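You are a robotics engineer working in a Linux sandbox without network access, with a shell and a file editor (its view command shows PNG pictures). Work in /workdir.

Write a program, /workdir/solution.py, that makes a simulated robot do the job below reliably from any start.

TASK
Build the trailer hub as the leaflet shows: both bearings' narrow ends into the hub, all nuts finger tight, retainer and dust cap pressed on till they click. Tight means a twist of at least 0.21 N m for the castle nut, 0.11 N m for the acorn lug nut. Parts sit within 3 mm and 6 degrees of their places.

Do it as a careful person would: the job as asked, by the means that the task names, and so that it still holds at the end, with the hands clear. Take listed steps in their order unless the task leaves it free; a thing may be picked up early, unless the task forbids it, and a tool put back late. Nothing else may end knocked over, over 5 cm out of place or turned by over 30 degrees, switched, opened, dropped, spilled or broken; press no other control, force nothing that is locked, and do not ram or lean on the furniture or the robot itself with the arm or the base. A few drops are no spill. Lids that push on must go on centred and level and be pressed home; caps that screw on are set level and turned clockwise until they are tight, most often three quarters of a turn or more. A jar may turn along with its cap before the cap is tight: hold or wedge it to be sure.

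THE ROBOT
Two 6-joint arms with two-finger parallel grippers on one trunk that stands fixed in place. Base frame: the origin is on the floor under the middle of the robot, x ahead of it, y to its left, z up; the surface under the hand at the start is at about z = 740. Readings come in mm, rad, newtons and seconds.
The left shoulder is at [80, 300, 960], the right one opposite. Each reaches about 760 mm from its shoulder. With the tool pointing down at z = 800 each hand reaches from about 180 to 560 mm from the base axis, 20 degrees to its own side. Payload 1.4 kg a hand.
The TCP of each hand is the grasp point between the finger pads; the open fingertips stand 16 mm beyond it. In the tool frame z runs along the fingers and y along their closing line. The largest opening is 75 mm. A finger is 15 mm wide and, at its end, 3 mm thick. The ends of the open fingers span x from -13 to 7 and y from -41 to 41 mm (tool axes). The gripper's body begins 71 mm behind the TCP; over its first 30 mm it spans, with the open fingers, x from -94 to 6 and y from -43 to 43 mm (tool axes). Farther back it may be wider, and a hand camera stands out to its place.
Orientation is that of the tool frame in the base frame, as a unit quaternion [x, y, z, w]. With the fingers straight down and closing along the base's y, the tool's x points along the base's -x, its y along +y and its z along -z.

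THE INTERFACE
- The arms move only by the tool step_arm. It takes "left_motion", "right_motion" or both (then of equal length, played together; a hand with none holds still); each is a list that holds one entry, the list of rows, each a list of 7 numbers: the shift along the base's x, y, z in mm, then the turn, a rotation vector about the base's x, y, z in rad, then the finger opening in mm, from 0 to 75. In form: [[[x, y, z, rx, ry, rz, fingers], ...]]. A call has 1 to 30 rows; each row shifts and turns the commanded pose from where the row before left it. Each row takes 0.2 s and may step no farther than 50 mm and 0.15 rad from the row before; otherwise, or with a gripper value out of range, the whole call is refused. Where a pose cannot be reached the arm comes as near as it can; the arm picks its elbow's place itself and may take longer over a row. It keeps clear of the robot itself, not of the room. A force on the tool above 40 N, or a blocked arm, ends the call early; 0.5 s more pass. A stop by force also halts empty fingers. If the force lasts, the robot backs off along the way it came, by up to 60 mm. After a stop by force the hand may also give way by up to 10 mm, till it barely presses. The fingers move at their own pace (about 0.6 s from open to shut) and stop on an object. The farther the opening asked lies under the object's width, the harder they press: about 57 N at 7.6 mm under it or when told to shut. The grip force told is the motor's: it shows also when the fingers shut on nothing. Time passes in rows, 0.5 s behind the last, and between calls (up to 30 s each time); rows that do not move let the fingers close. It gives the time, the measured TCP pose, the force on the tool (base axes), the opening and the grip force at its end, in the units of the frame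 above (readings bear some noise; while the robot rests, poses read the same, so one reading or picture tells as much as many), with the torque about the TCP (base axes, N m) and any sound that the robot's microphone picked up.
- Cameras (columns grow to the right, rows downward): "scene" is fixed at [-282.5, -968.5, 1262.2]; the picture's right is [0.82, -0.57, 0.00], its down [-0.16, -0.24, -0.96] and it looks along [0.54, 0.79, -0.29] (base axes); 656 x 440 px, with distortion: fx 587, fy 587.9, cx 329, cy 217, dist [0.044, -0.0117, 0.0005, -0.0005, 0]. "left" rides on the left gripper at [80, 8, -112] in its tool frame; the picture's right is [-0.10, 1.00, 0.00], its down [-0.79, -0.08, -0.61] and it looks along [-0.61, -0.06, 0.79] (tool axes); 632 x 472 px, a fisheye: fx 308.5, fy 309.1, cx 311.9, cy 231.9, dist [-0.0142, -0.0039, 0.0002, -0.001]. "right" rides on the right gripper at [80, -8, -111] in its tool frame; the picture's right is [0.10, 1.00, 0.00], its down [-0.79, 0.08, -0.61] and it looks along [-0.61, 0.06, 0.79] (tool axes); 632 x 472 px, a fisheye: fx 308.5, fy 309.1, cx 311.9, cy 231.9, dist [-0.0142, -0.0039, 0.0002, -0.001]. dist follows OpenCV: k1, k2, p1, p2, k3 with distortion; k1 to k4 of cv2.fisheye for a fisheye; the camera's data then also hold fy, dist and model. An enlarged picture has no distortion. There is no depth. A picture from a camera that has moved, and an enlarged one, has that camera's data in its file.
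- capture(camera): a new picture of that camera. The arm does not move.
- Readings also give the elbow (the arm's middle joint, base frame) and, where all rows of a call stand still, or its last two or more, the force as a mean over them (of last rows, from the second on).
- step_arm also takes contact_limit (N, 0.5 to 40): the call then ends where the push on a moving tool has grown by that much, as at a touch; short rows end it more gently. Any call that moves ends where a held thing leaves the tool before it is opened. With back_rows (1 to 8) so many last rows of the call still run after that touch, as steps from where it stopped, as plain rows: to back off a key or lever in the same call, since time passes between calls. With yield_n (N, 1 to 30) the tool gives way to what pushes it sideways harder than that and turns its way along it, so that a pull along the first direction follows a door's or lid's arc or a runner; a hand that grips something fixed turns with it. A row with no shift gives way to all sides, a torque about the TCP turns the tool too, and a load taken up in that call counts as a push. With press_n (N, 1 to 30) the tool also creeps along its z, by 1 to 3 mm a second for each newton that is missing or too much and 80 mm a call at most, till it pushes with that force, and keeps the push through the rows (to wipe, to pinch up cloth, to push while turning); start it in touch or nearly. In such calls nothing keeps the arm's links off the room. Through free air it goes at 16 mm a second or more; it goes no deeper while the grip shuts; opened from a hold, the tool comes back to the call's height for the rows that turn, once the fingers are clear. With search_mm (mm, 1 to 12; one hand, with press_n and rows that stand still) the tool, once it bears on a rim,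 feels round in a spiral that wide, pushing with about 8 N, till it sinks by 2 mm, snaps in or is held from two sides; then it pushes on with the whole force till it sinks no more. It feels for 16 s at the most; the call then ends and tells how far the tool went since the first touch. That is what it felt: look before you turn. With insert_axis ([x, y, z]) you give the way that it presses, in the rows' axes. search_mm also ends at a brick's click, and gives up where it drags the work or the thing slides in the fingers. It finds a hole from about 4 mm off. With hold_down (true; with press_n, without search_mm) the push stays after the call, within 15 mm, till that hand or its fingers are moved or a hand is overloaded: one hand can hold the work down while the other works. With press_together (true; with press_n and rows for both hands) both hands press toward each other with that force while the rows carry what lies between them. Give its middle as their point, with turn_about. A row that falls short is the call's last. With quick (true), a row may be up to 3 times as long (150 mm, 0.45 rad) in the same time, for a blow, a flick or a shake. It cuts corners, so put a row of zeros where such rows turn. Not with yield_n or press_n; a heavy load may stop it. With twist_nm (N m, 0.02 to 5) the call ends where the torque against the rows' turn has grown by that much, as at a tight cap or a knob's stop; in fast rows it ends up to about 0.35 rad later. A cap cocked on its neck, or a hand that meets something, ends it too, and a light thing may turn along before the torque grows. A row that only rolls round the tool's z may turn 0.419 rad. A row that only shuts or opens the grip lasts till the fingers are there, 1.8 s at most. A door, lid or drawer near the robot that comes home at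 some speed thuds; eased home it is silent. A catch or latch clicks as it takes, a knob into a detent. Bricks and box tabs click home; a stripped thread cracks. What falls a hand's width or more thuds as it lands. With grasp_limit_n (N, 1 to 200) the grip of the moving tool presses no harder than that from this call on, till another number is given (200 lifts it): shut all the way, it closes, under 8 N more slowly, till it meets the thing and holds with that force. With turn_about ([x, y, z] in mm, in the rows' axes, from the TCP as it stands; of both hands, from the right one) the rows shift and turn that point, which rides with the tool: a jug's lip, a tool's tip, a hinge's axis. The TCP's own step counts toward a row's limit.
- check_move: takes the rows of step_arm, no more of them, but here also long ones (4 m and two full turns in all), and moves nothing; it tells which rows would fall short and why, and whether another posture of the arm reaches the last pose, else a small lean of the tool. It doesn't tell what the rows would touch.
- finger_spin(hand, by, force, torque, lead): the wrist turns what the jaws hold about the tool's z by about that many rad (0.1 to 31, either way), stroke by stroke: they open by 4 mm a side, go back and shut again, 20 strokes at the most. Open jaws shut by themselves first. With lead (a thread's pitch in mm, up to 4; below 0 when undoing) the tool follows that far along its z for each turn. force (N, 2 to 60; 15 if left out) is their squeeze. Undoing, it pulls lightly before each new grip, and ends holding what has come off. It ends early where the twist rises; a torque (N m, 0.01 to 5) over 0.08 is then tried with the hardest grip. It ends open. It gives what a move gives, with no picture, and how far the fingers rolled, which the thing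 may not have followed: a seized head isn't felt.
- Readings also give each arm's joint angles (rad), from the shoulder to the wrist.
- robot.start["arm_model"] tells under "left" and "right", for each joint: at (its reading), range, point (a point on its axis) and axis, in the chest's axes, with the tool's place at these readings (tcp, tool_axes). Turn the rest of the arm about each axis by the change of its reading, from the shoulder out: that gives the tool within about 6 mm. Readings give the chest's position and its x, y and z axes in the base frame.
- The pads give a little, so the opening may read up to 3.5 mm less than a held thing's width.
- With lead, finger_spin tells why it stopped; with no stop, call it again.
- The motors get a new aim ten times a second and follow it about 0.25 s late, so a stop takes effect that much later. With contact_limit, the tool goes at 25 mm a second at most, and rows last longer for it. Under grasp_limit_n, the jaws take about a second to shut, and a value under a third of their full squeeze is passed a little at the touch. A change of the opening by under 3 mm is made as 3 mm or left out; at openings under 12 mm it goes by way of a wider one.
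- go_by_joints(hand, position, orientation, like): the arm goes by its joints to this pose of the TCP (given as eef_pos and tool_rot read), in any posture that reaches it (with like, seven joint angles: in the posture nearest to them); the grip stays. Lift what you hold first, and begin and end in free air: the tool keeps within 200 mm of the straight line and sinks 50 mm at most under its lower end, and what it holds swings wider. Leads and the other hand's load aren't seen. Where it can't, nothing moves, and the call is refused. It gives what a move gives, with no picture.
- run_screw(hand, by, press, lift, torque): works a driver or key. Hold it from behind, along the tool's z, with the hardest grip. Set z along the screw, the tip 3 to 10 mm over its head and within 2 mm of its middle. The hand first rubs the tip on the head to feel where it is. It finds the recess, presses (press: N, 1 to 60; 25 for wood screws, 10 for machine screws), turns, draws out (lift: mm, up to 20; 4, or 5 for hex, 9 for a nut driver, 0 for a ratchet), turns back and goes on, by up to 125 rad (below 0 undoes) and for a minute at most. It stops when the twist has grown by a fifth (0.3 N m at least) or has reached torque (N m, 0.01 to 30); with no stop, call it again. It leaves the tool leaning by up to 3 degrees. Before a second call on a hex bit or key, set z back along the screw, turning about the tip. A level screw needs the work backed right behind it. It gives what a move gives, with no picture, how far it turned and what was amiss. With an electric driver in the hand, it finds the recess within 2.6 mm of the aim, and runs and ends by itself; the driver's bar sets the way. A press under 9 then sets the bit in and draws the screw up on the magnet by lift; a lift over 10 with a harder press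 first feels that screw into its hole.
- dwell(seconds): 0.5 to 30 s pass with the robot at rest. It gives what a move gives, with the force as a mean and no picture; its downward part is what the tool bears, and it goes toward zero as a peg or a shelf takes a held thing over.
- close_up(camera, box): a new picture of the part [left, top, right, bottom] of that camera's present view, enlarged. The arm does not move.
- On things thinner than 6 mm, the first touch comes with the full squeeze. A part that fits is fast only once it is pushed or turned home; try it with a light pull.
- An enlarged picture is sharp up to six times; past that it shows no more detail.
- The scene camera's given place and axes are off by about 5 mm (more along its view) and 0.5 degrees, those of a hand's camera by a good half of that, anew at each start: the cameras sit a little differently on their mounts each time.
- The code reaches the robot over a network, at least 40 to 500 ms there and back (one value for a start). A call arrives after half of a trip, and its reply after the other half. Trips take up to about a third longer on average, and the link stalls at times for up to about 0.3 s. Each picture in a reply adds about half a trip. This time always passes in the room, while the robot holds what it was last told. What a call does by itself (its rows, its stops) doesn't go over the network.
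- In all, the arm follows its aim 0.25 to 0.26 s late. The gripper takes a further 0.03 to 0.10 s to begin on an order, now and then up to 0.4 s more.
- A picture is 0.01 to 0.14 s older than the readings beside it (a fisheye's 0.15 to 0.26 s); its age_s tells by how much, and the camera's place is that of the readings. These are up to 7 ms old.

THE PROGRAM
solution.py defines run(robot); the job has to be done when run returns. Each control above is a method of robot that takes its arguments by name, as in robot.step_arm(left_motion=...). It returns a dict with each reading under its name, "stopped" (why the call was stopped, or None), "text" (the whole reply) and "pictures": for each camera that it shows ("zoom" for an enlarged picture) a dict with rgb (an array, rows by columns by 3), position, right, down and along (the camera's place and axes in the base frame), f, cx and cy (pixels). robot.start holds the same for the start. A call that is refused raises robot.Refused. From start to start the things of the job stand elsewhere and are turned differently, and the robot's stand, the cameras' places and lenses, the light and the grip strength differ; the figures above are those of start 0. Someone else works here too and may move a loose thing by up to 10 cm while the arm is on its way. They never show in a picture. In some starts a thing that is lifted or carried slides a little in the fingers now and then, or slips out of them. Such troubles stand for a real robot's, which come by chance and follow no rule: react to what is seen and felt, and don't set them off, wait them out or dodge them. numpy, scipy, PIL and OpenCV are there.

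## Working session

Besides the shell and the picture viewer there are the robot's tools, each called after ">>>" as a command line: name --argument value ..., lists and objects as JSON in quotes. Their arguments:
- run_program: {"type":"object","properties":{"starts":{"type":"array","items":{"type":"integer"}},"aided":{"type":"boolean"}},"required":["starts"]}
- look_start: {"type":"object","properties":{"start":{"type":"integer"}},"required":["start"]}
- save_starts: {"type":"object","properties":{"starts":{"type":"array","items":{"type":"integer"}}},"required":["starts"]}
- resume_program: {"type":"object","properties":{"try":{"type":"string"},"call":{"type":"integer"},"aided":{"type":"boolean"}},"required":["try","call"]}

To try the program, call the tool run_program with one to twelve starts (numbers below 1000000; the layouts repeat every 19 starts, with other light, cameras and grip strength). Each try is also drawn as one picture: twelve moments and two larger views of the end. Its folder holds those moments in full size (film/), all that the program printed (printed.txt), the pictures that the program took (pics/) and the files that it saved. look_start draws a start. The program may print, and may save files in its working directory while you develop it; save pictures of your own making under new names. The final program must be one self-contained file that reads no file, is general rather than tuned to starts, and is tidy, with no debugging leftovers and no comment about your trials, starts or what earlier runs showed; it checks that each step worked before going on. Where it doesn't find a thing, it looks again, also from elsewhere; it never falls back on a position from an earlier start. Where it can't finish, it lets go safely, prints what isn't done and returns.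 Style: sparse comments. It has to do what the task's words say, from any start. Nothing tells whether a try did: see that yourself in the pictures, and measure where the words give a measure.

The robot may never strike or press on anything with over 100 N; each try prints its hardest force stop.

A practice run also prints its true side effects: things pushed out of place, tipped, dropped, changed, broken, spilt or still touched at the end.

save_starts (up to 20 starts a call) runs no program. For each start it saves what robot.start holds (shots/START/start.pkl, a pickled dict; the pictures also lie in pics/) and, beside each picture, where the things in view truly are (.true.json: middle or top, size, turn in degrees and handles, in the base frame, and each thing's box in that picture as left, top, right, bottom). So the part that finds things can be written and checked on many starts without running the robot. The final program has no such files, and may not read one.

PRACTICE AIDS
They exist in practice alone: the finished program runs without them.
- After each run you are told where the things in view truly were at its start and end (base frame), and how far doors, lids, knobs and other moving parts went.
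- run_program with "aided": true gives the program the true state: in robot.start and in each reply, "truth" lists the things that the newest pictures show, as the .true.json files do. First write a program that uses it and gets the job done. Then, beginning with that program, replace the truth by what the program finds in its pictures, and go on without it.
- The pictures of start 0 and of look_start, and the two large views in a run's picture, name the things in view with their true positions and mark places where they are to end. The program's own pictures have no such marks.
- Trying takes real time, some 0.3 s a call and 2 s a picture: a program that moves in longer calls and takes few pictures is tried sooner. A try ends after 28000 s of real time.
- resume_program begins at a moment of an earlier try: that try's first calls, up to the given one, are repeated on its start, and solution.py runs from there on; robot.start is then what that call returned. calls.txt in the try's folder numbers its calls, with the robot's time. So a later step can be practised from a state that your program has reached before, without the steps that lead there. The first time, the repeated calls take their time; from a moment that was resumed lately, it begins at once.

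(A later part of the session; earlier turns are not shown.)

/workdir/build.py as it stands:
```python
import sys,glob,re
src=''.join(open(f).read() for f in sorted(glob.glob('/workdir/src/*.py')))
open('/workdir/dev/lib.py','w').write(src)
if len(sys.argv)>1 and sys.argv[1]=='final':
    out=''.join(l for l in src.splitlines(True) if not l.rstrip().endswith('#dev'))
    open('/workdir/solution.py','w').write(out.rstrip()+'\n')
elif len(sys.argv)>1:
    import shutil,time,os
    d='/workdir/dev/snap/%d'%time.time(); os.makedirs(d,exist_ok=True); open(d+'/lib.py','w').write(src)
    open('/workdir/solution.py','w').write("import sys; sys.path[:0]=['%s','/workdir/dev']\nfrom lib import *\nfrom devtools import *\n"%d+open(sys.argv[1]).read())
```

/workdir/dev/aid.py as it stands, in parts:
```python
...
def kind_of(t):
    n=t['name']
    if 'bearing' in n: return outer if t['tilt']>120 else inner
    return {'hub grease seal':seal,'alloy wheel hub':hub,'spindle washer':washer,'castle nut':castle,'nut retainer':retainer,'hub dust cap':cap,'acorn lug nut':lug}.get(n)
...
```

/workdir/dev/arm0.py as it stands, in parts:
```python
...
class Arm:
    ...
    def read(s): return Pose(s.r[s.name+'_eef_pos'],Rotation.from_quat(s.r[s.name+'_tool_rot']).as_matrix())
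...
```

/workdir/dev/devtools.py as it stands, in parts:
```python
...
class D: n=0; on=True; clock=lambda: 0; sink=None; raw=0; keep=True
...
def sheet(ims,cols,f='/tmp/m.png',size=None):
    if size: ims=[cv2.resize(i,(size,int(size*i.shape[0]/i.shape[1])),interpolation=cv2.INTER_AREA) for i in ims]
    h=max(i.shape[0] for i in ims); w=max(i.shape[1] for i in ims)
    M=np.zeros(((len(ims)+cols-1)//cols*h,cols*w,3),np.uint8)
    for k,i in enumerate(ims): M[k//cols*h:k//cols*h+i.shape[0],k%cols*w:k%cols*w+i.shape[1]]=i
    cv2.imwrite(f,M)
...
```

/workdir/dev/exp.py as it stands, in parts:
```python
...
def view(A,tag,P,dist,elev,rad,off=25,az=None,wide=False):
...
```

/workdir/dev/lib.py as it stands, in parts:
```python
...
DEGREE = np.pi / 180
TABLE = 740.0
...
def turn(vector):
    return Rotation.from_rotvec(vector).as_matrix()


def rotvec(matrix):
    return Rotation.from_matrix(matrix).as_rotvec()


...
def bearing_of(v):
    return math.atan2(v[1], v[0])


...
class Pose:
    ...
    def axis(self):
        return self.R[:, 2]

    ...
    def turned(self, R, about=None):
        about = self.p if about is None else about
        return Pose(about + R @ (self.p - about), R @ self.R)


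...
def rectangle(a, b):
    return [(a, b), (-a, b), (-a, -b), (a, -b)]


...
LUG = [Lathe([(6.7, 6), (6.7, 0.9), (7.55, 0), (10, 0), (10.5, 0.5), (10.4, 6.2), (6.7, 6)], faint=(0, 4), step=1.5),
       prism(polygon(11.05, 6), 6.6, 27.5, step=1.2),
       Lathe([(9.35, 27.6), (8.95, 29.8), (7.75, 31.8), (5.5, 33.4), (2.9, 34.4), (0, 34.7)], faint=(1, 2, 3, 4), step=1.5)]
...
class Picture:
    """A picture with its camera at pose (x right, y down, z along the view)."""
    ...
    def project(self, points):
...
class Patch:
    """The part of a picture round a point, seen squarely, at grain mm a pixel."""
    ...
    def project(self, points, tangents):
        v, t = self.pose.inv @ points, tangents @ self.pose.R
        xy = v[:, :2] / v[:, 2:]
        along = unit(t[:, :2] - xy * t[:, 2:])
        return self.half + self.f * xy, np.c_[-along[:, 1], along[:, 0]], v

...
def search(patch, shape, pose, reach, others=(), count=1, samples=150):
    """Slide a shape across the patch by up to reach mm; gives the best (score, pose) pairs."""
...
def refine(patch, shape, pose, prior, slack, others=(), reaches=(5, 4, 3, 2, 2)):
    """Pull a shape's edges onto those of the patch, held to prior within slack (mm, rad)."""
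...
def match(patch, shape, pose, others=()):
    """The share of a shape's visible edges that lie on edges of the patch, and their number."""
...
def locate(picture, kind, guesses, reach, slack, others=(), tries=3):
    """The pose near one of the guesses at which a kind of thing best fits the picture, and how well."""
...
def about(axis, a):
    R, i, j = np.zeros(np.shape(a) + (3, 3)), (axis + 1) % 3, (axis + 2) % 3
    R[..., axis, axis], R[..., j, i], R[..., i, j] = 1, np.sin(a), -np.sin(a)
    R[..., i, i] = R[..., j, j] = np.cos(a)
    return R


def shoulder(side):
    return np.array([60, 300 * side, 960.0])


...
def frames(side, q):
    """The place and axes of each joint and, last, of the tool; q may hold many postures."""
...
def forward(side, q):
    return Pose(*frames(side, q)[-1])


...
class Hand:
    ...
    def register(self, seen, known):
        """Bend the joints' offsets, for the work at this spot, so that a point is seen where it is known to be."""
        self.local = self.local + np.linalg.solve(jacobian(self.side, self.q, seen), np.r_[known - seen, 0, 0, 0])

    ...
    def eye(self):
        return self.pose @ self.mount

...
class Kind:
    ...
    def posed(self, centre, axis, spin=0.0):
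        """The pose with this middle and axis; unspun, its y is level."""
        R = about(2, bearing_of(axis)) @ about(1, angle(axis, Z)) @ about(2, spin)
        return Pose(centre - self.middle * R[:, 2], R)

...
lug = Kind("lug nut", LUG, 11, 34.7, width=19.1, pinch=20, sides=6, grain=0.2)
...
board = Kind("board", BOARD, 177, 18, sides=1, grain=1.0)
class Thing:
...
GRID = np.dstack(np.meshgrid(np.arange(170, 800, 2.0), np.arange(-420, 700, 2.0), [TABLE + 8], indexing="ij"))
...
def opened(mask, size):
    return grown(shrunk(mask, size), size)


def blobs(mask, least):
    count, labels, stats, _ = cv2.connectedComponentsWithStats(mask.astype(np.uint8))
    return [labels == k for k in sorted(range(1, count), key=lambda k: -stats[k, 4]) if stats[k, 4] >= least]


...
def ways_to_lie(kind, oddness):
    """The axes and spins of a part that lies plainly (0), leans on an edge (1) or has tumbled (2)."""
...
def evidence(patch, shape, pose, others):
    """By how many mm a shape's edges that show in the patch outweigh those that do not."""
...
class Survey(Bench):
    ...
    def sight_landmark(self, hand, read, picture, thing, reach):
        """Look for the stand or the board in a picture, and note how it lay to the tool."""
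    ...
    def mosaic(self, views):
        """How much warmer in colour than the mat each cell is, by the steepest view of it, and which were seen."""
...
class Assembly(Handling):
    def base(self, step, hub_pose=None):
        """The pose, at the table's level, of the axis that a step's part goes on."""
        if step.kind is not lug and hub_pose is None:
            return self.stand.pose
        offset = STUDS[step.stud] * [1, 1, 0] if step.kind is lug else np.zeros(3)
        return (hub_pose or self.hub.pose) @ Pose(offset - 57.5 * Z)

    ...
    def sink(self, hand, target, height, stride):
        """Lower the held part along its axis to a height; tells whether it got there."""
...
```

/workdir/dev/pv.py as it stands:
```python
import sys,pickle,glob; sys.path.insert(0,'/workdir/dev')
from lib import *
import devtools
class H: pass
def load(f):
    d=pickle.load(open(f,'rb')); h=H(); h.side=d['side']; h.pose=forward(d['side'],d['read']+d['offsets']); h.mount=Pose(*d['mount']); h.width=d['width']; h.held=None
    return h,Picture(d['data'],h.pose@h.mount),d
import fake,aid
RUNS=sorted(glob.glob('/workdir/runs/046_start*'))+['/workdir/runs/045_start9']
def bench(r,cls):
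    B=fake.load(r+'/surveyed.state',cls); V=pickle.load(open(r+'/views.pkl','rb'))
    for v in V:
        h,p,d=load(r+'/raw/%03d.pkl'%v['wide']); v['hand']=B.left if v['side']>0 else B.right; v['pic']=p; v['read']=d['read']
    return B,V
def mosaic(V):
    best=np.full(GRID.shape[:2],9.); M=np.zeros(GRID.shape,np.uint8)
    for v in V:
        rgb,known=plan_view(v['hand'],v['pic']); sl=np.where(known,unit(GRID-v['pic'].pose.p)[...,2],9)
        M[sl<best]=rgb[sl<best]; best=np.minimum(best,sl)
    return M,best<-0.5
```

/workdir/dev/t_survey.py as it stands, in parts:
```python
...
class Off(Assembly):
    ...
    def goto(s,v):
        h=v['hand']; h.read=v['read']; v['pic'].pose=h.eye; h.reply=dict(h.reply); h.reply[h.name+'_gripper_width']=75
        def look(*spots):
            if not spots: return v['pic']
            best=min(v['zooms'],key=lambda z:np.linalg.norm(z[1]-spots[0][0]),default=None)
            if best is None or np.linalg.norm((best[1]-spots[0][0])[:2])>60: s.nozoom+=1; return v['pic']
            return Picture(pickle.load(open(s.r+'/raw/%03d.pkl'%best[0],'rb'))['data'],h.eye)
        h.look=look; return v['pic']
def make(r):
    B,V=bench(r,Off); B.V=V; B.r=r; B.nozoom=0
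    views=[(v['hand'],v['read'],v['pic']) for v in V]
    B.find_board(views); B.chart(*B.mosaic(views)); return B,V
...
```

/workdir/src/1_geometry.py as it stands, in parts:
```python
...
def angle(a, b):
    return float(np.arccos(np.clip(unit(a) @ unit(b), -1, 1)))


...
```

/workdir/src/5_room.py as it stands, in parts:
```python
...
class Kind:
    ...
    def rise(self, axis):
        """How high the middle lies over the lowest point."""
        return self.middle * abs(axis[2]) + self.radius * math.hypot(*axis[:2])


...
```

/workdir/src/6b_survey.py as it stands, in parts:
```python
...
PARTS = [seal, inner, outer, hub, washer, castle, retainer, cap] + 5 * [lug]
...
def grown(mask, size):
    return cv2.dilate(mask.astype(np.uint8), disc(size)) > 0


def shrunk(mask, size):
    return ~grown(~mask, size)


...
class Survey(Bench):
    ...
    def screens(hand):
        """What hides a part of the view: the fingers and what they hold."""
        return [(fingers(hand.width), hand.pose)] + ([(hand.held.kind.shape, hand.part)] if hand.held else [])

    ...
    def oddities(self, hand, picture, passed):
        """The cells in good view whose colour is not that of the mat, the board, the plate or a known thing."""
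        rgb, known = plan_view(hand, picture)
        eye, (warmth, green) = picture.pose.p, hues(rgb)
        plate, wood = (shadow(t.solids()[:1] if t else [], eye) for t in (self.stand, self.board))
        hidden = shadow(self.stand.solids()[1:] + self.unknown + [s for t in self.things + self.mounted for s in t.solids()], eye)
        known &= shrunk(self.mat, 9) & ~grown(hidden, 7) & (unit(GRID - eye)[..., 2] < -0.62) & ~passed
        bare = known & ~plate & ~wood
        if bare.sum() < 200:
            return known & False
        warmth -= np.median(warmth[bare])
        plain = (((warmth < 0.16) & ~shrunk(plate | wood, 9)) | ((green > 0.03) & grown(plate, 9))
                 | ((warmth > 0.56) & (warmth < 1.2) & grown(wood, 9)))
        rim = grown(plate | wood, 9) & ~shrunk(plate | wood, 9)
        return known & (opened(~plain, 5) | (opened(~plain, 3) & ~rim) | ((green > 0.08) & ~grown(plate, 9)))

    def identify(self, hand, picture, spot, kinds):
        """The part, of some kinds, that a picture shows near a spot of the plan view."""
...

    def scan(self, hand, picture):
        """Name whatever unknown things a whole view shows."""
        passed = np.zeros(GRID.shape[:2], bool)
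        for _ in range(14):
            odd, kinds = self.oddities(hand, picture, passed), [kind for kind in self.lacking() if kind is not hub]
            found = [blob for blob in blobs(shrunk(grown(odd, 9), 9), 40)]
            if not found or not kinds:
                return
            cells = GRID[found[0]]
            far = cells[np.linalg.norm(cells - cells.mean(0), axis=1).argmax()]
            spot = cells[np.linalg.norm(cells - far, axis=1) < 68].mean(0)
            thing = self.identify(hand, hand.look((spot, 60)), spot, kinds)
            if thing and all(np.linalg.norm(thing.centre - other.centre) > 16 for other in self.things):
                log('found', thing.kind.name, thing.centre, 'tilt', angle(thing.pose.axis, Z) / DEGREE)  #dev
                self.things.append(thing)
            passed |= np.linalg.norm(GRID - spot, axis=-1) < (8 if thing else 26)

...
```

View /tmp/m.png

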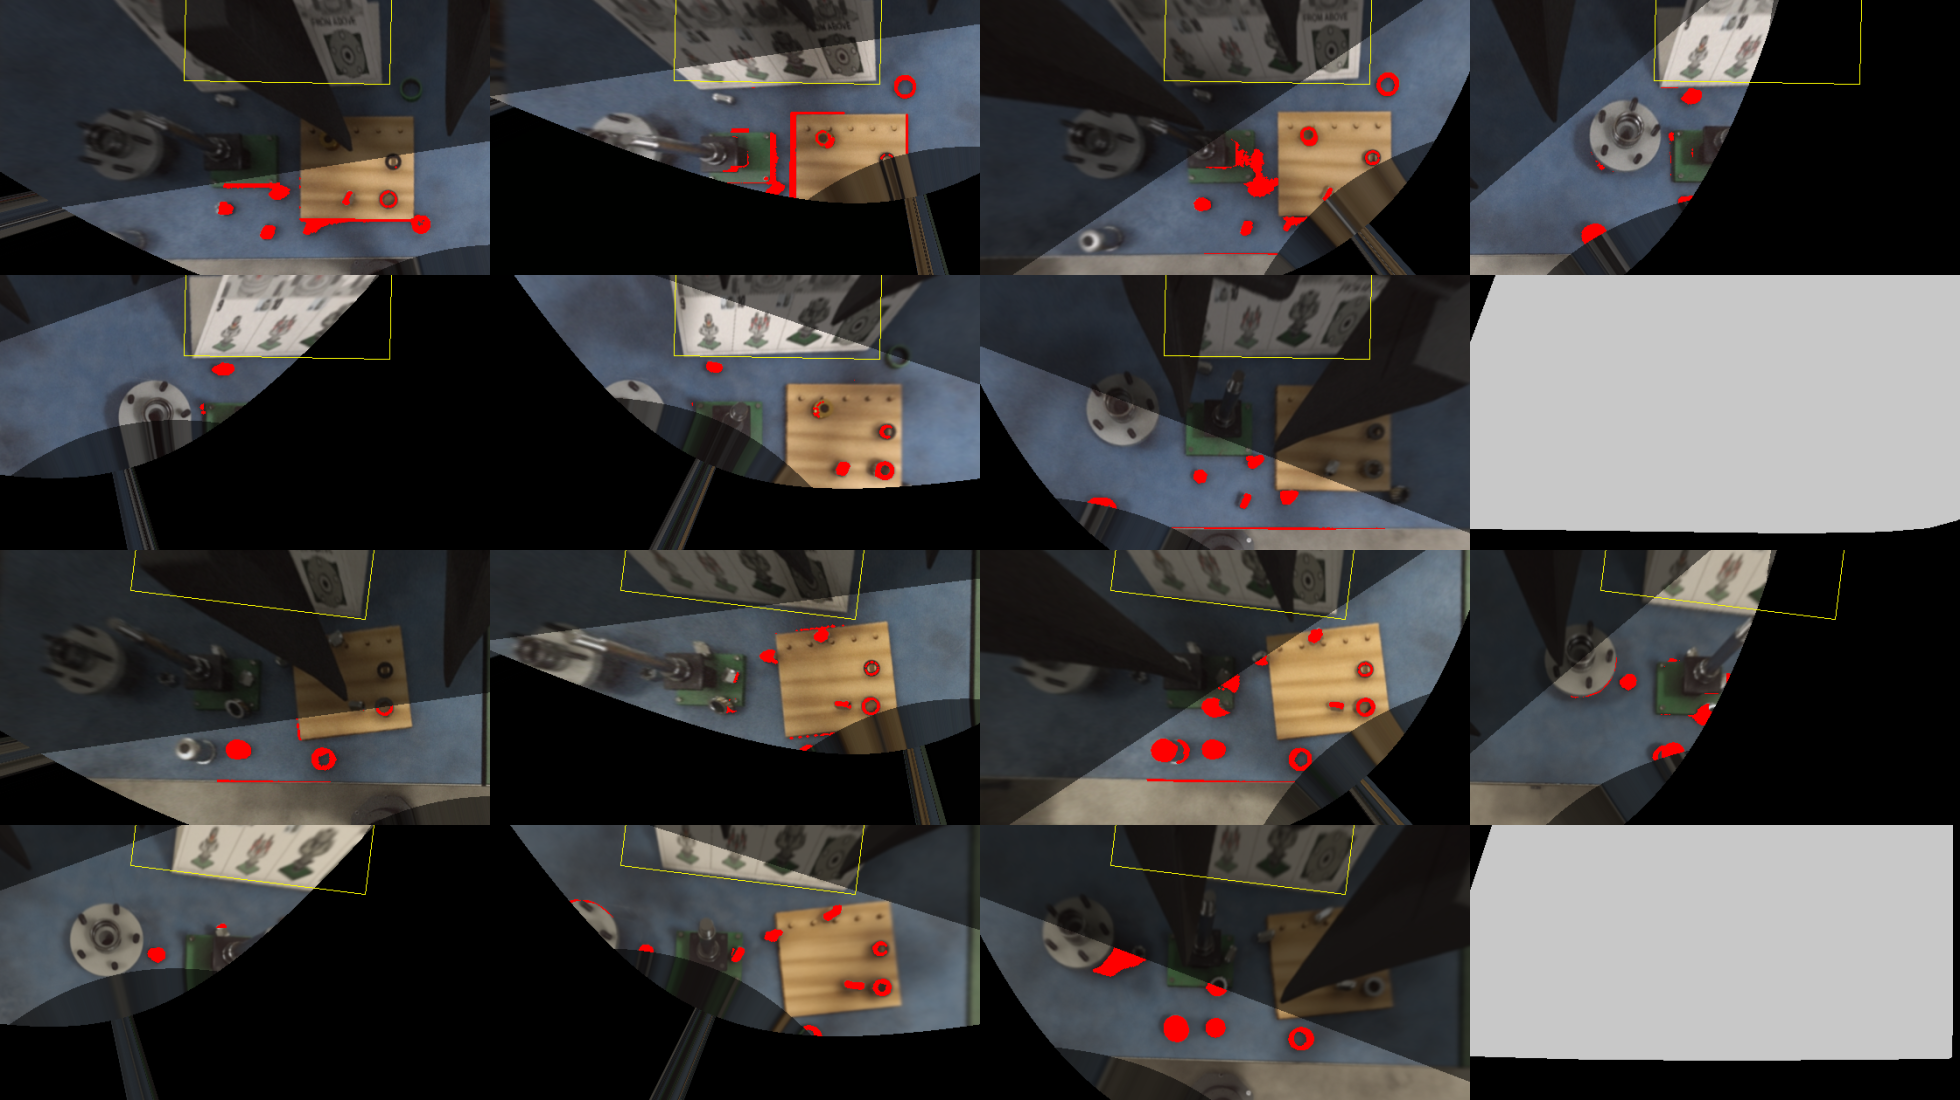

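```bash
cd /workdir; cat > dev/t_cal.py <<'E'
from t_survey import *
devtools.D.on=False
S=[]
for r in RUNS:
    B,V=bench(r,Off); B.V=V; B.r=r
    views=[(v['hand'],v['read'],v['pic']) for v in V]
    from types import MethodType
    wood=opened(B.mosaic(views)[0]>.62,25); blob=blobs(wood,5000)[0]
    (x,y),_,yaw=cv2.minAreaRect(GRID[blob][:,:2].astype(np.float32)); B.board=Thing(board,Pose([x,y,TABLE],about(2,((yaw+45)%90-135)*DEGREE)))
    for v in V:
        p=B.goto(v); pts=p.project(B.board.pose@np.array([(a,b,10) for a,b in rectangle(100,90)]))
        if ((pts[:,1]>5)&(pts[:,1]<260)&(pts[:,0]>5)&(pts[:,0]<627)).sum()>=3: B.sight_landmark(v['hand'],v['read'],p,B.board,32)
    S.append(dict(s=[(h.side,rd,t is B.board,se.p,se.R) for h,rd,t,se in B.sightings],mount={h.side:(h.mount.p,h.mount.R) for h in B.hands},off=[h.offsets for h in B.hands],pl=[[*t.pose.p[:2],bearing_of(t.pose.R[:,0])] for t in (B.stand,B.board)]))
    print(len(B.sightings),end=' ')
pickle.dump(S,open('/tmp/S.pkl','wb'))
E
cd dev; time python3 t_cal.py; cat > t_cal2.py <<'E'
import sys,pickle; sys.path.insert(0,'/workdir/dev')
from lib import *
S=pickle.load(open('/tmp/S.pkl','rb'))
def grav(side,q):
    F=frames(side,q); m=[(F[2][0],1.2),(F[3][0],1.2),(F[5][0],.6),(F[6][0]-80*F[6][1][:,2],.7)]
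    return np.array([0]+[sum(w*np.cross(p-F[j][0],-Z)@F[j][1][:,1] for p,w in m[j-1:])/100 for j in (1,2,3)]+[0,0])
def fit(s,sag=(0,0,0),rot=0,tr=0,scale=0,link=0,ret=False):
    def mis(x):
        out=[x[:12]/.03,x[18:24]/.005,x[24:30]/2,x[30:42]/.01,x[42:48]/3,x[48:52]/.005]
        for side,rd,b,p,R in s['s']:
            k=0 if side>0 else 1
            q=rd+x[6*k:6*k+6]+grav(side,rd)*[0,*sag,0,0]/1000+scale*x[30+6*k:36+6*k]*(rd-[0,.3,1.6,.9,1.57,0])
            M=Pose(*s['mount'][side]); E=M@Pose(tr*x[24+3*k:27+3*k],turn(rot*x[18+3*k:21+3*k]))@M.inv
            Bs=Pose(link*x[42+3*k:45+3*k]).turned(turn(link*np.r_[x[48+2*k:50+2*k],0]),shoulder(side))
            pose=Bs@forward(side,q)@E@Pose(p,R); px,py,a=x[15:18] if b else x[12:15]; T=Pose([px,py,TABLE],about(2,a)); mid=(9 if b else 75)*Z
            bl=np.linalg.norm(p-M.p)/200
            out+=[(pose@mid-T@mid)/bl,rotvec(pose.R@T.R.T)/bl/.004]
        return np.concatenate(out)
    x0=np.r_[s['off'][0],s['off'][1],np.ravel(s['pl']),np.zeros(34)]
    f=least_squares(mis,x0,loss='soft_l1',x_scale='jac',max_nfev=12)
    return f.cost,f.x
for kw in ({},dict(rot=1),dict(rot=1,tr=1),dict(scale=1),dict(link=1),dict(sag=(1,1,1)),dict(sag=(-1,-1,-1))):
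    r=[fit(s,**kw) for s in S[:8]]; print(kw,np.round([c for c,_ in r]),round(sum(c for c,_ in r)),flush=True)
E
time python3 t_cal2.py
```

```text
16 16 17 16 16 16 16 17 17 16 16 {} [25. 19. 24. 32. 24. 29. 27. 20.] 201
{'rot': 1} [23. 19. 23. 28. 22. 25. 24. 18.] 183
{'rot': 1, 'tr': 1} [21. 16. 20. 27. 21. 24. 22. 16.] 167
{'scale': 1} [20. 16. 17. 27. 20. 24. 25. 16.] 165
{'link': 1} [21. 17. 20. 28. 20. 27. 24. 17.] 174
{'sag': (1, 1, 1)} [25. 22. 23. 33. 23. 30. 28. 20.] 204
{'sag': (-1, -1, -1)} [28. 22. 30. 34. 28. 32. 29. 22.] 225
real	0m11.867s
user	0m10.999s
sys	0m0.935s

real	3m8.502s
user	3m43.986s
sys	0m0.215s
```

```bash
cd /workdir; python3 - <<'E'
s=open('src/6b_survey.py').read()
s=s.replace('''    def scan(self, hand, picture):
        """Name whatever unknown things a whole view shows."""
''','''    def take_fix(self, hand, picture):
        """Make the hand's reckoning agree with the nearest landmark in a whole view."""
        for thing in sorted(filter(None, (self.board, self.hub or self.stand)), key=lambda t: angle(t.centre - picture.pose.p, hand.pose.axis)):
            if angle(thing.centre - picture.pose.p, hand.pose.axis) < 0.75:
                pose, score = locate(picture, thing.kind, [thing.pose], 24, (5, 0.015), self.screens(hand), tries=2)
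                if score > 0.5:
                    hand.register(pose @ (thing.kind.middle * Z), thing.centre)
                    log('  fix', thing.kind.name, pose @ (thing.kind.middle * Z) - thing.centre, score)  #dev
                    picture.pose = hand.eye
                    return

    def scan(self, hand, picture):
        """Name whatever unknown things a whole view shows."""
        self.take_fix(hand, picture)
''')
s=s.replace("known &= shrunk(self.mat, 9) & ~grown(hidden, 7)","known &= shrunk(self.mat, 13) & ~grown(hidden, 7)")
open('src/6b_survey.py','w').write(s)
E
python3 build.py; cat > dev/t_id.py <<'E'
from t_survey import *
devtools.D.sink=[]; ims=[]; KINDS=[k for k in dict.fromkeys(PARTS) if k is not hub]
for r in RUNS[int(sys.argv[1]):int(sys.argv[2])]:
    B,V=make(r); T={}
    for v in V:
        for t in v['truth']: T[tuple(t['centre'])]=t
    tb=[t for t in T.values() if 'board' in t['name']][0]; th=[t for t in T.values() if 'wheel hub' in t['name']][0]
    a,b=np.array([tb['centre'],th['centre']])*[1,1,0],np.array([B.board.centre,B.things[0].centre])*[1,1,0]
    R=about(2,bearing_of(b[1]-b[0])-bearing_of(a[1]-a[0])); G=Pose(b.mean(0)-R@a.mean(0),R)
    for v in V:
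        h=v['hand']; h.local=np.zeros(6); p=B.goto(v); B.take_fix(h,p); odd=B.oddities(h,p,np.zeros(GRID.shape[:2],bool))
        spots=[GRID[bl].mean(0) for bl in blobs(shrunk(grown(odd,9),9),40)]
        for k,pt,t in v['zooms']:
            if 'wheel' in t['name']: continue
            c=G@np.array(t['centre']); near=[s for s in spots if np.linalg.norm((s-c)[:2])<25]
            if not near: print(r[-7:],k,t['name'][-8:],c,'NO BLOB'); continue
            B.debug=[]; t0=time.process_time(); th=B.identify(h,h.look((pt,60)),near[0],KINDS); dt=time.process_time()-t0
            want=aid.kind_of(t); rival=max([d for d in B.debug if d[1]!=want.name]); own=max([d for d in B.debug if d[1]==want.name])
            bad=th is None or th.kind is not want or abs(angle(th.pose.axis,Z)/DEGREE-(t['tilt'] if want is not outer else 180-t['tilt']))>6
            if bad or own[0]-rival[0]<25 or own[0]<60 or len(sys.argv)>3:
                print(r[-7:],k,own,'rival',rival,'tilt',t['tilt'],th and (round(angle(th.pose.axis,Z)/DEGREE),th.centre-c),'%.1fs'%dt,'BAD' if bad else '',flush=True); ims.append(devtools.D.sink[-1])
if ims: devtools.sheet(ims,7,'/tmp/m%s.png'%sys.argv[1],size=280)
E
cd dev; time python3 t_id.py 4 5 all
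```

```text
start12 25 (170, 'outer bearing', 0) rival (51, 'inner bearing', 0) tilt 180 (0, array([-0.24,  0.68,  0.3 ])) 0.3s 
start12 26 (120, 'washer', 0) rival (23, 'retainer', 0) tilt 0 (0, array([-0.63,  0.53,  0.45])) 0.3s 
start12 27 (23, 'lug nut', 0) rival (3, 'castle nut', 2) tilt 93 None 1.6s BAD
start12 28 (96, 'lug nut', 0) rival (-44, 'washer', 0) tilt 93 (93, array([-0.77,  0.32,  1.95])) 0.3s 
start12 30 (225, 'grease seal', 0) rival (57, 'outer bearing', 0) tilt 0 (0, array([-0.23,  1.22, -0.2 ])) 0.3s 
start12 31 (158, 'outer bearing', 0) rival (19, 'inner bearing', 0) tilt 180 (0, array([ 1.76, -0.5 ,  0.3 ])) 0.3s 
start12 32 (121, 'washer', 0) rival (13, 'retainer', 0) tilt 0 (0, array([1.23, 0.22, 0.45])) 0.3s 
start12 33 (73, 'lug nut', 0) rival (-29, 'washer', 0) tilt 93 (92, array([-1.11,  0.46,  1.56])) 0.3s 
start12 34 (47, 'lug nut', 0) rival (-27, 'washer', 1) tilt 93 (94, array([0.06, 0.36, 2.27])) 1.0s 
start12 38 (132, 'castle nut', 0) rival (-5, 'lug nut', 0) tilt 0 (0, array([-2.3,  0.8,  0.1])) 0.4s 
start12 40 (70, 'lug nut', 1) rival (-30, 'washer', 1) tilt 68 (68, array([ 3.78, -1.71,  0.8 ])) 1.3s 
start12 41 (84, 'lug nut', 0) rival (-26, 'retainer', 0) tilt 93 (93, array([3.02, 0.06, 1.75])) 0.3s 
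start12 42  lug nut [548.52 199.   759.  ] NO BLOB
start12 44 (139, 'retainer', 0) rival (10, 'washer', 0) tilt 0 (0, array([-0.45, -2.06,  0.3 ])) 0.4s 
start12 45 (281, 'dust cap', 0) rival (7, 'outer bearing', 0) tilt 0 (0, array([ 0.2 , -1.43,  0.  ])) 0.4s 
real	0m11.593s
user	0m11.131s
sys	0m0.363s
```

```bash
cd /workdir; sed -i 's/return self.middle \* abs(axis\[2\]) + self.radius \* math.hypot(\*axis\[:2\])/return self.middle * abs(axis[2]) + min(self.radius, self.width \/ 2 + 0.3) * math.hypot(*axis[:2])/' src/5_room.py; python3 build.py; cd dev; (python3 t_id.py 0 6 > /tmp/a.txt & python3 t_id.py 6 11 > /tmp/b.txt; wait); cat /tmp/a.txt /tmp/b.txt | sed 's/array//' | cut -c1-150; python3 -c "
import cv2,numpy as np; cv2.imwrite('/tmp/m.png',np.vstack([cv2.imread('/tmp/m%d.png'%k) for k in (0,6)]))"
```

```text
_start0 30  bearing [ 450.78 -175.54  757.  ] NO BLOB
_start0 38  lug nut [403.33  -8.39 752.  ] NO BLOB
_start0 39 (37, 'lug nut', 0) rival (4, 'retainer', 2) tilt 93 (88, ([-1.48,  6.1 ,  0.57])) 1.8s 
_start1 29 (51, 'lug nut', 0) rival (-30, 'washer', 1) tilt 92 (92, ([-3.57, -0.43,  0.53])) 1.1s 
_start1 32 (42, 'lug nut', 0) rival (-7, 'castle nut', 2) tilt 93 (94, ([-1.97, -0.79,  0.98])) 2.0s 
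start11 26 (39, 'lug nut', 0) rival (-21, 'castle nut', 2) tilt 93 (93, ([-0.41, -0.22,  0.75])) 1.6s 
start11 29 (100, 'washer', 0) rival (27, 'retainer', 0) tilt 0 (8, ([-0.62, -0.23,  2.92])) 0.3s BAD
start11 35  lug nut [373.69  66.71 750.  ] NO BLOB
start12 27 (26, 'lug nut', 0) rival (3, 'castle nut', 2) tilt 93 None 1.8s BAD
start12 34 (46, 'lug nut', 0) rival (-27, 'washer', 1) tilt 93 (94, ([0.47, 0.38, 1.13])) 1.2s 
start12 42  lug nut [548.52 199.   759.  ] NO BLOB
start15 26 e washer [ 447.42 -242.74  759.  ] NO BLOB
start15 34 (56, 'lug nut', 0) rival (-25, 'washer', 1) tilt 93 (92, ([-1.57,  1.41,  0.41])) 1.4s 
_start3 25 e washer [ 414.41 -190.23  759.  ] NO BLOB
_start3 27 (24, 'lug nut', 0) rival (14, 'castle nut', 2) tilt 93 None 1.6s BAD
_start3 42 (71, 'grease seal', 0) rival (10, 'retainer', 0) tilt 13 (0, ([ 2.14, -1.36, -5.2 ])) 0.4s BAD
_start5 35 (57, 'lug nut', 0) rival (-24, 'washer', 1) tilt 93 (96, ([-0.09, -1.23,  1.47])) 1.1s 
_start5 48 (43, 'lug nut', 0) rival (-17, 'castle nut', 2) tilt 93 (91, ([ 2.12, -0.67,  0.29])) 2.3s 
_start6 25 (22, 'lug nut', 0) rival (-11, 'castle nut', 2) tilt 93 None 1.7s BAD
_start6 29 (32, 'lug nut', 1) rival (-11, 'castle nut', 2) tilt 90 (111, ([-6.08, -4.83,  6.48])) 1.6s BAD
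_start6 32  bearing [416.95 -34.94 757.  ] NO BLOB
_start7 35  lug nut [538.3   87.41 750.  ] NO BLOB
_start9 26 (59, 'lug nut', 0) rival (-24, 'washer', 1) tilt 93 (93, ([0.72, 0.46, 0.77])) 1.2s 
_start9 42  lug nut [337.52 -89.28 750.  ] NO BLOB
```

View /tmp/m.png

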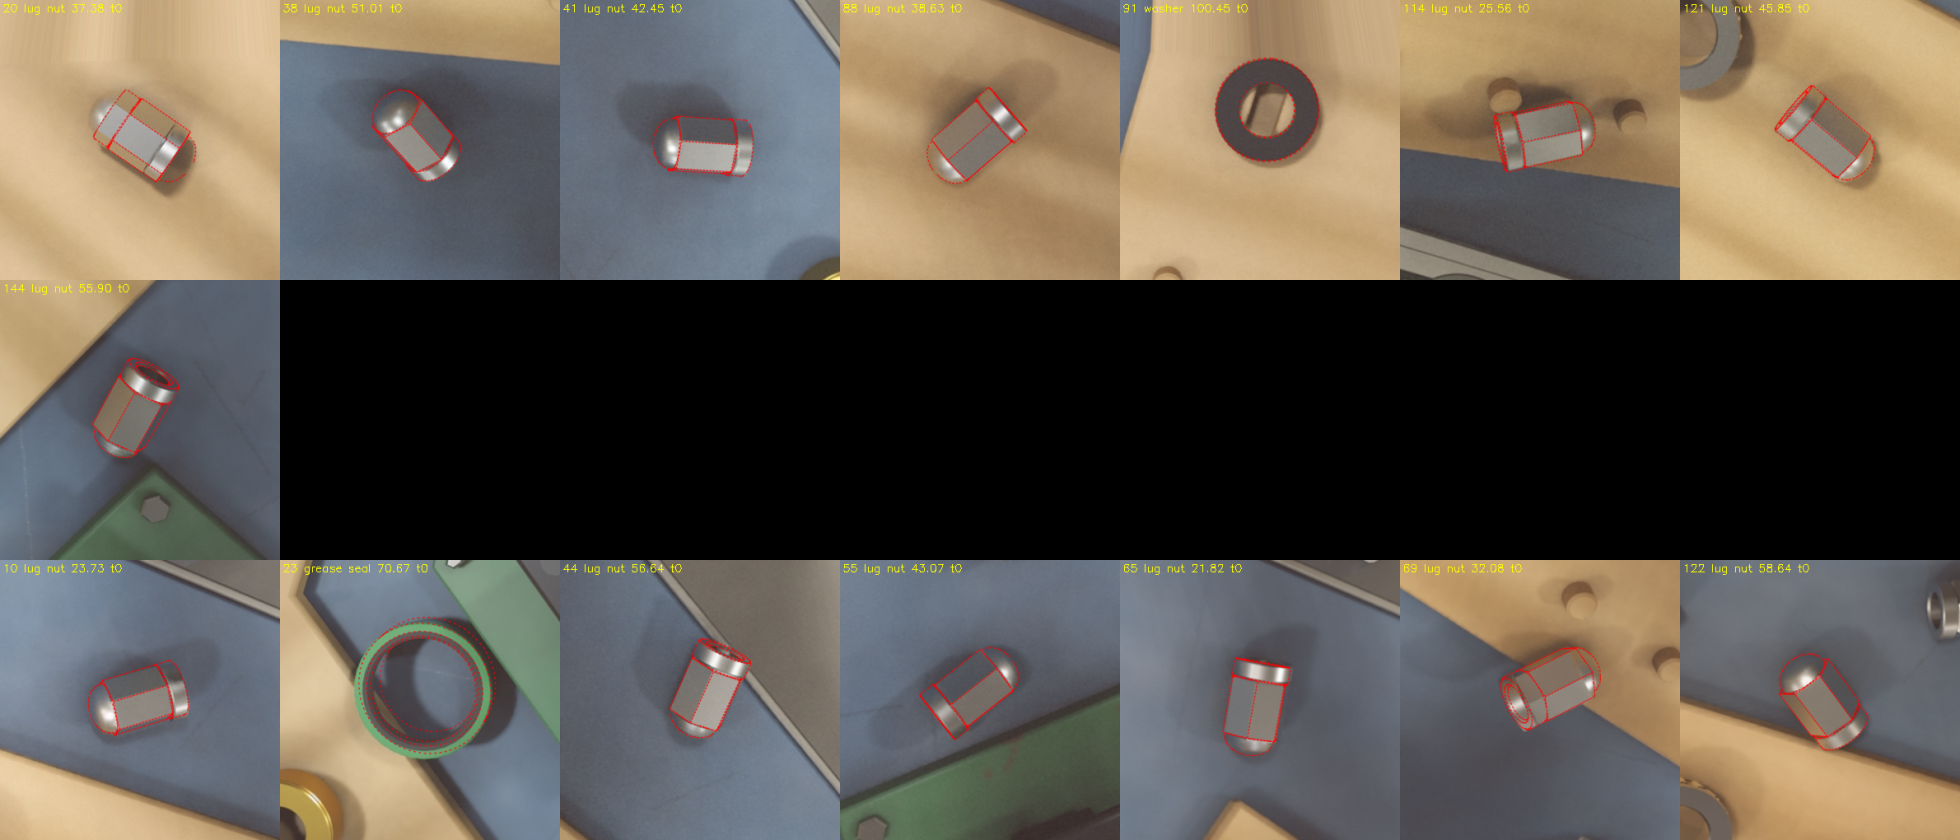

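```bash
cd /workdir; cat > dev/t_lug.py <<'E'
from t_survey import *
import lib
devtools.D.on=False
if not os.path.exists('/tmp/L.pkl'):
  L=[]
  for r in RUNS:
    B,V=make(r); T={}
    for v in V:
        for t in v['truth']: T[tuple(t['centre'])]=t
    tb=[t for t in T.values() if 'board' in t['name']][0]; th=[t for t in T.values() if 'wheel hub' in t['name']][0]
    a,b=np.array([tb['centre'],th['centre']])*[1,1,0],np.array([B.board.centre,B.things[0].centre])*[1,1,0]
    R=about(2,bearing_of(b[1]-b[0])-bearing_of(a[1]-a[0])); G=Pose(b.mean(0)-R@a.mean(0),R)
    for v in V:
        h=v['hand']; h.local=np.zeros(6); p=B.goto(v); B.take_fix(h,p)
        for k,pt,t in v['zooms']:
            if 'lug' in t['name'] and not (k==42 and '12' in r[-3:]): L.append((r+'/raw/%03d.pkl'%k,h.eye.p,h.eye.R,G@np.array(t['centre']),t))
  pickle.dump(L,open('/tmp/L.pkl','wb'))
L=pickle.load(open('/tmp/L.pkl','rb')); base=lib.edginess
for scale in (1,.6,.4,.25):
    lib.edginess=lambda s,half=.03: base(s,half*scale); out=[]
    for f,p,R,c,t in L:
        pic=Picture(pickle.load(open(f,'rb'))['data'],Pose(p,R)); coarse,fine=(Patch(pic,c,52,g) for g in (.7,.3))
        found=sorted([hit for ax,sp in ways_to_lie(lug,0) for hit in search(coarse,LUG,lug.posed(c,ax,sp),20)],key=lambda h:-h[0])
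        fits=[]
        for _,pr in found[:8]:
            po=refine(fine,LUG,refine(coarse,LUG,pr,pr,(3,.1),(),(4,3,2,2)),pr,(3,.1),(),(4,3,2)); fits.append((evidence(fine,LUG,po,()),po))
        e,po=max(fits,key=lambda f:f[0]); rev=max([x for x,q in fits if q.axis@po.axis<0],default=-20)
        out.append((e,e-rev,[x for x,_ in fits].index(e),match(fine,LUG,po)[0],max(x for x,_ in fits[:3])-e))
    o=np.array(out); print(scale,len(o),'ev',np.percentile(o[:,0],[0,5,25,50]),'margin',np.percentile(o[:,1],[0,5,25,50]),'top3 loss',np.sort(o[:,4])[:4],'match',np.percentile(o[:,3],[0,5,50]),flush=True)
E
cd dev; time python3 t_lug.py
```

```text
1 75 ev [19.5  32.69 60.81 75.87] margin [ 5.71 11.67 32.09 45.89] top3 loss [-12.68 -11.7   -7.55  -4.95] match [0.4  0.47 0.65]
0.6 75 ev [23.3  49.   71.99 86.31] margin [ 6.24 15.79 36.16 46.71] top3 loss [-18.62  -4.89  -4.19  -2.03] match [0.44 0.53 0.69]
0.4 75 ev [28.7  52.89 77.29 89.27] margin [ 4.21 16.08 35.24 48.29] top3 loss [-11.21  -4.49  -3.13  -2.95] match [0.45 0.56 0.71]
0.25 75 ev [29.14 56.56 79.71 93.43] margin [ 0.95 16.49 33.41 48.59] top3 loss [-12.42  -5.21  -2.97  -2.68] match [0.48 0.57 0.72]
real	1m25.194s
user	1m22.507s
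sys	0m1.683s
```

```bash
cd /workdir && wc -l src/*.py dev/*.py && ls
```

```text
    77 src/1_geometry.py
   172 src/2_shapes.py
   156 src/3_pictures.py
   251 src/4_arm.py
   119 src/5_room.py
    83 src/6_job.py
   387 src/6b_survey.py
   243 src/7_skills.py
   307 src/8_fit.py
    47 dev/aid.py
    56 dev/arm0.py
    32 dev/base0.py
    28 dev/bundle1.py
    86 dev/bundle2.py
    20 dev/cam.py
    51 dev/devtools.py
    58 dev/exp.py
    11 dev/fake.py
    22 dev/kcal.py
    38 dev/kin.py
  1795 dev/lib.py
    14 dev/mont.py
    11 dev/mv.py
    20 dev/pv.py
    23 dev/shapes.py
    15 dev/t_cal.py
    23 dev/t_cal2.py
    22 dev/t_id.py
    29 dev/t_lug.py
    29 dev/t_survey.py
   315 dev/vis.py
    94 dev/vtool.py
    24 dev/x1.py
    35 dev/x10.py
    24 dev/x11.py
    34 dev/x12.py
    21 dev/x13.py
    21 dev/x14.py
    19 dev/x15.py
    22 dev/x16.py
    24 dev/x2.py
    15 dev/x3.py
    25 dev/x4.py
    13 dev/x5.py
    22 dev/x6.py
    21 dev/x7.py
    28 dev/x8.py
    29 dev/x9.py
  5011 total
build.py
dev
m.sh
pics
raw.sh
runs
shots
solution.py
src
start0
```

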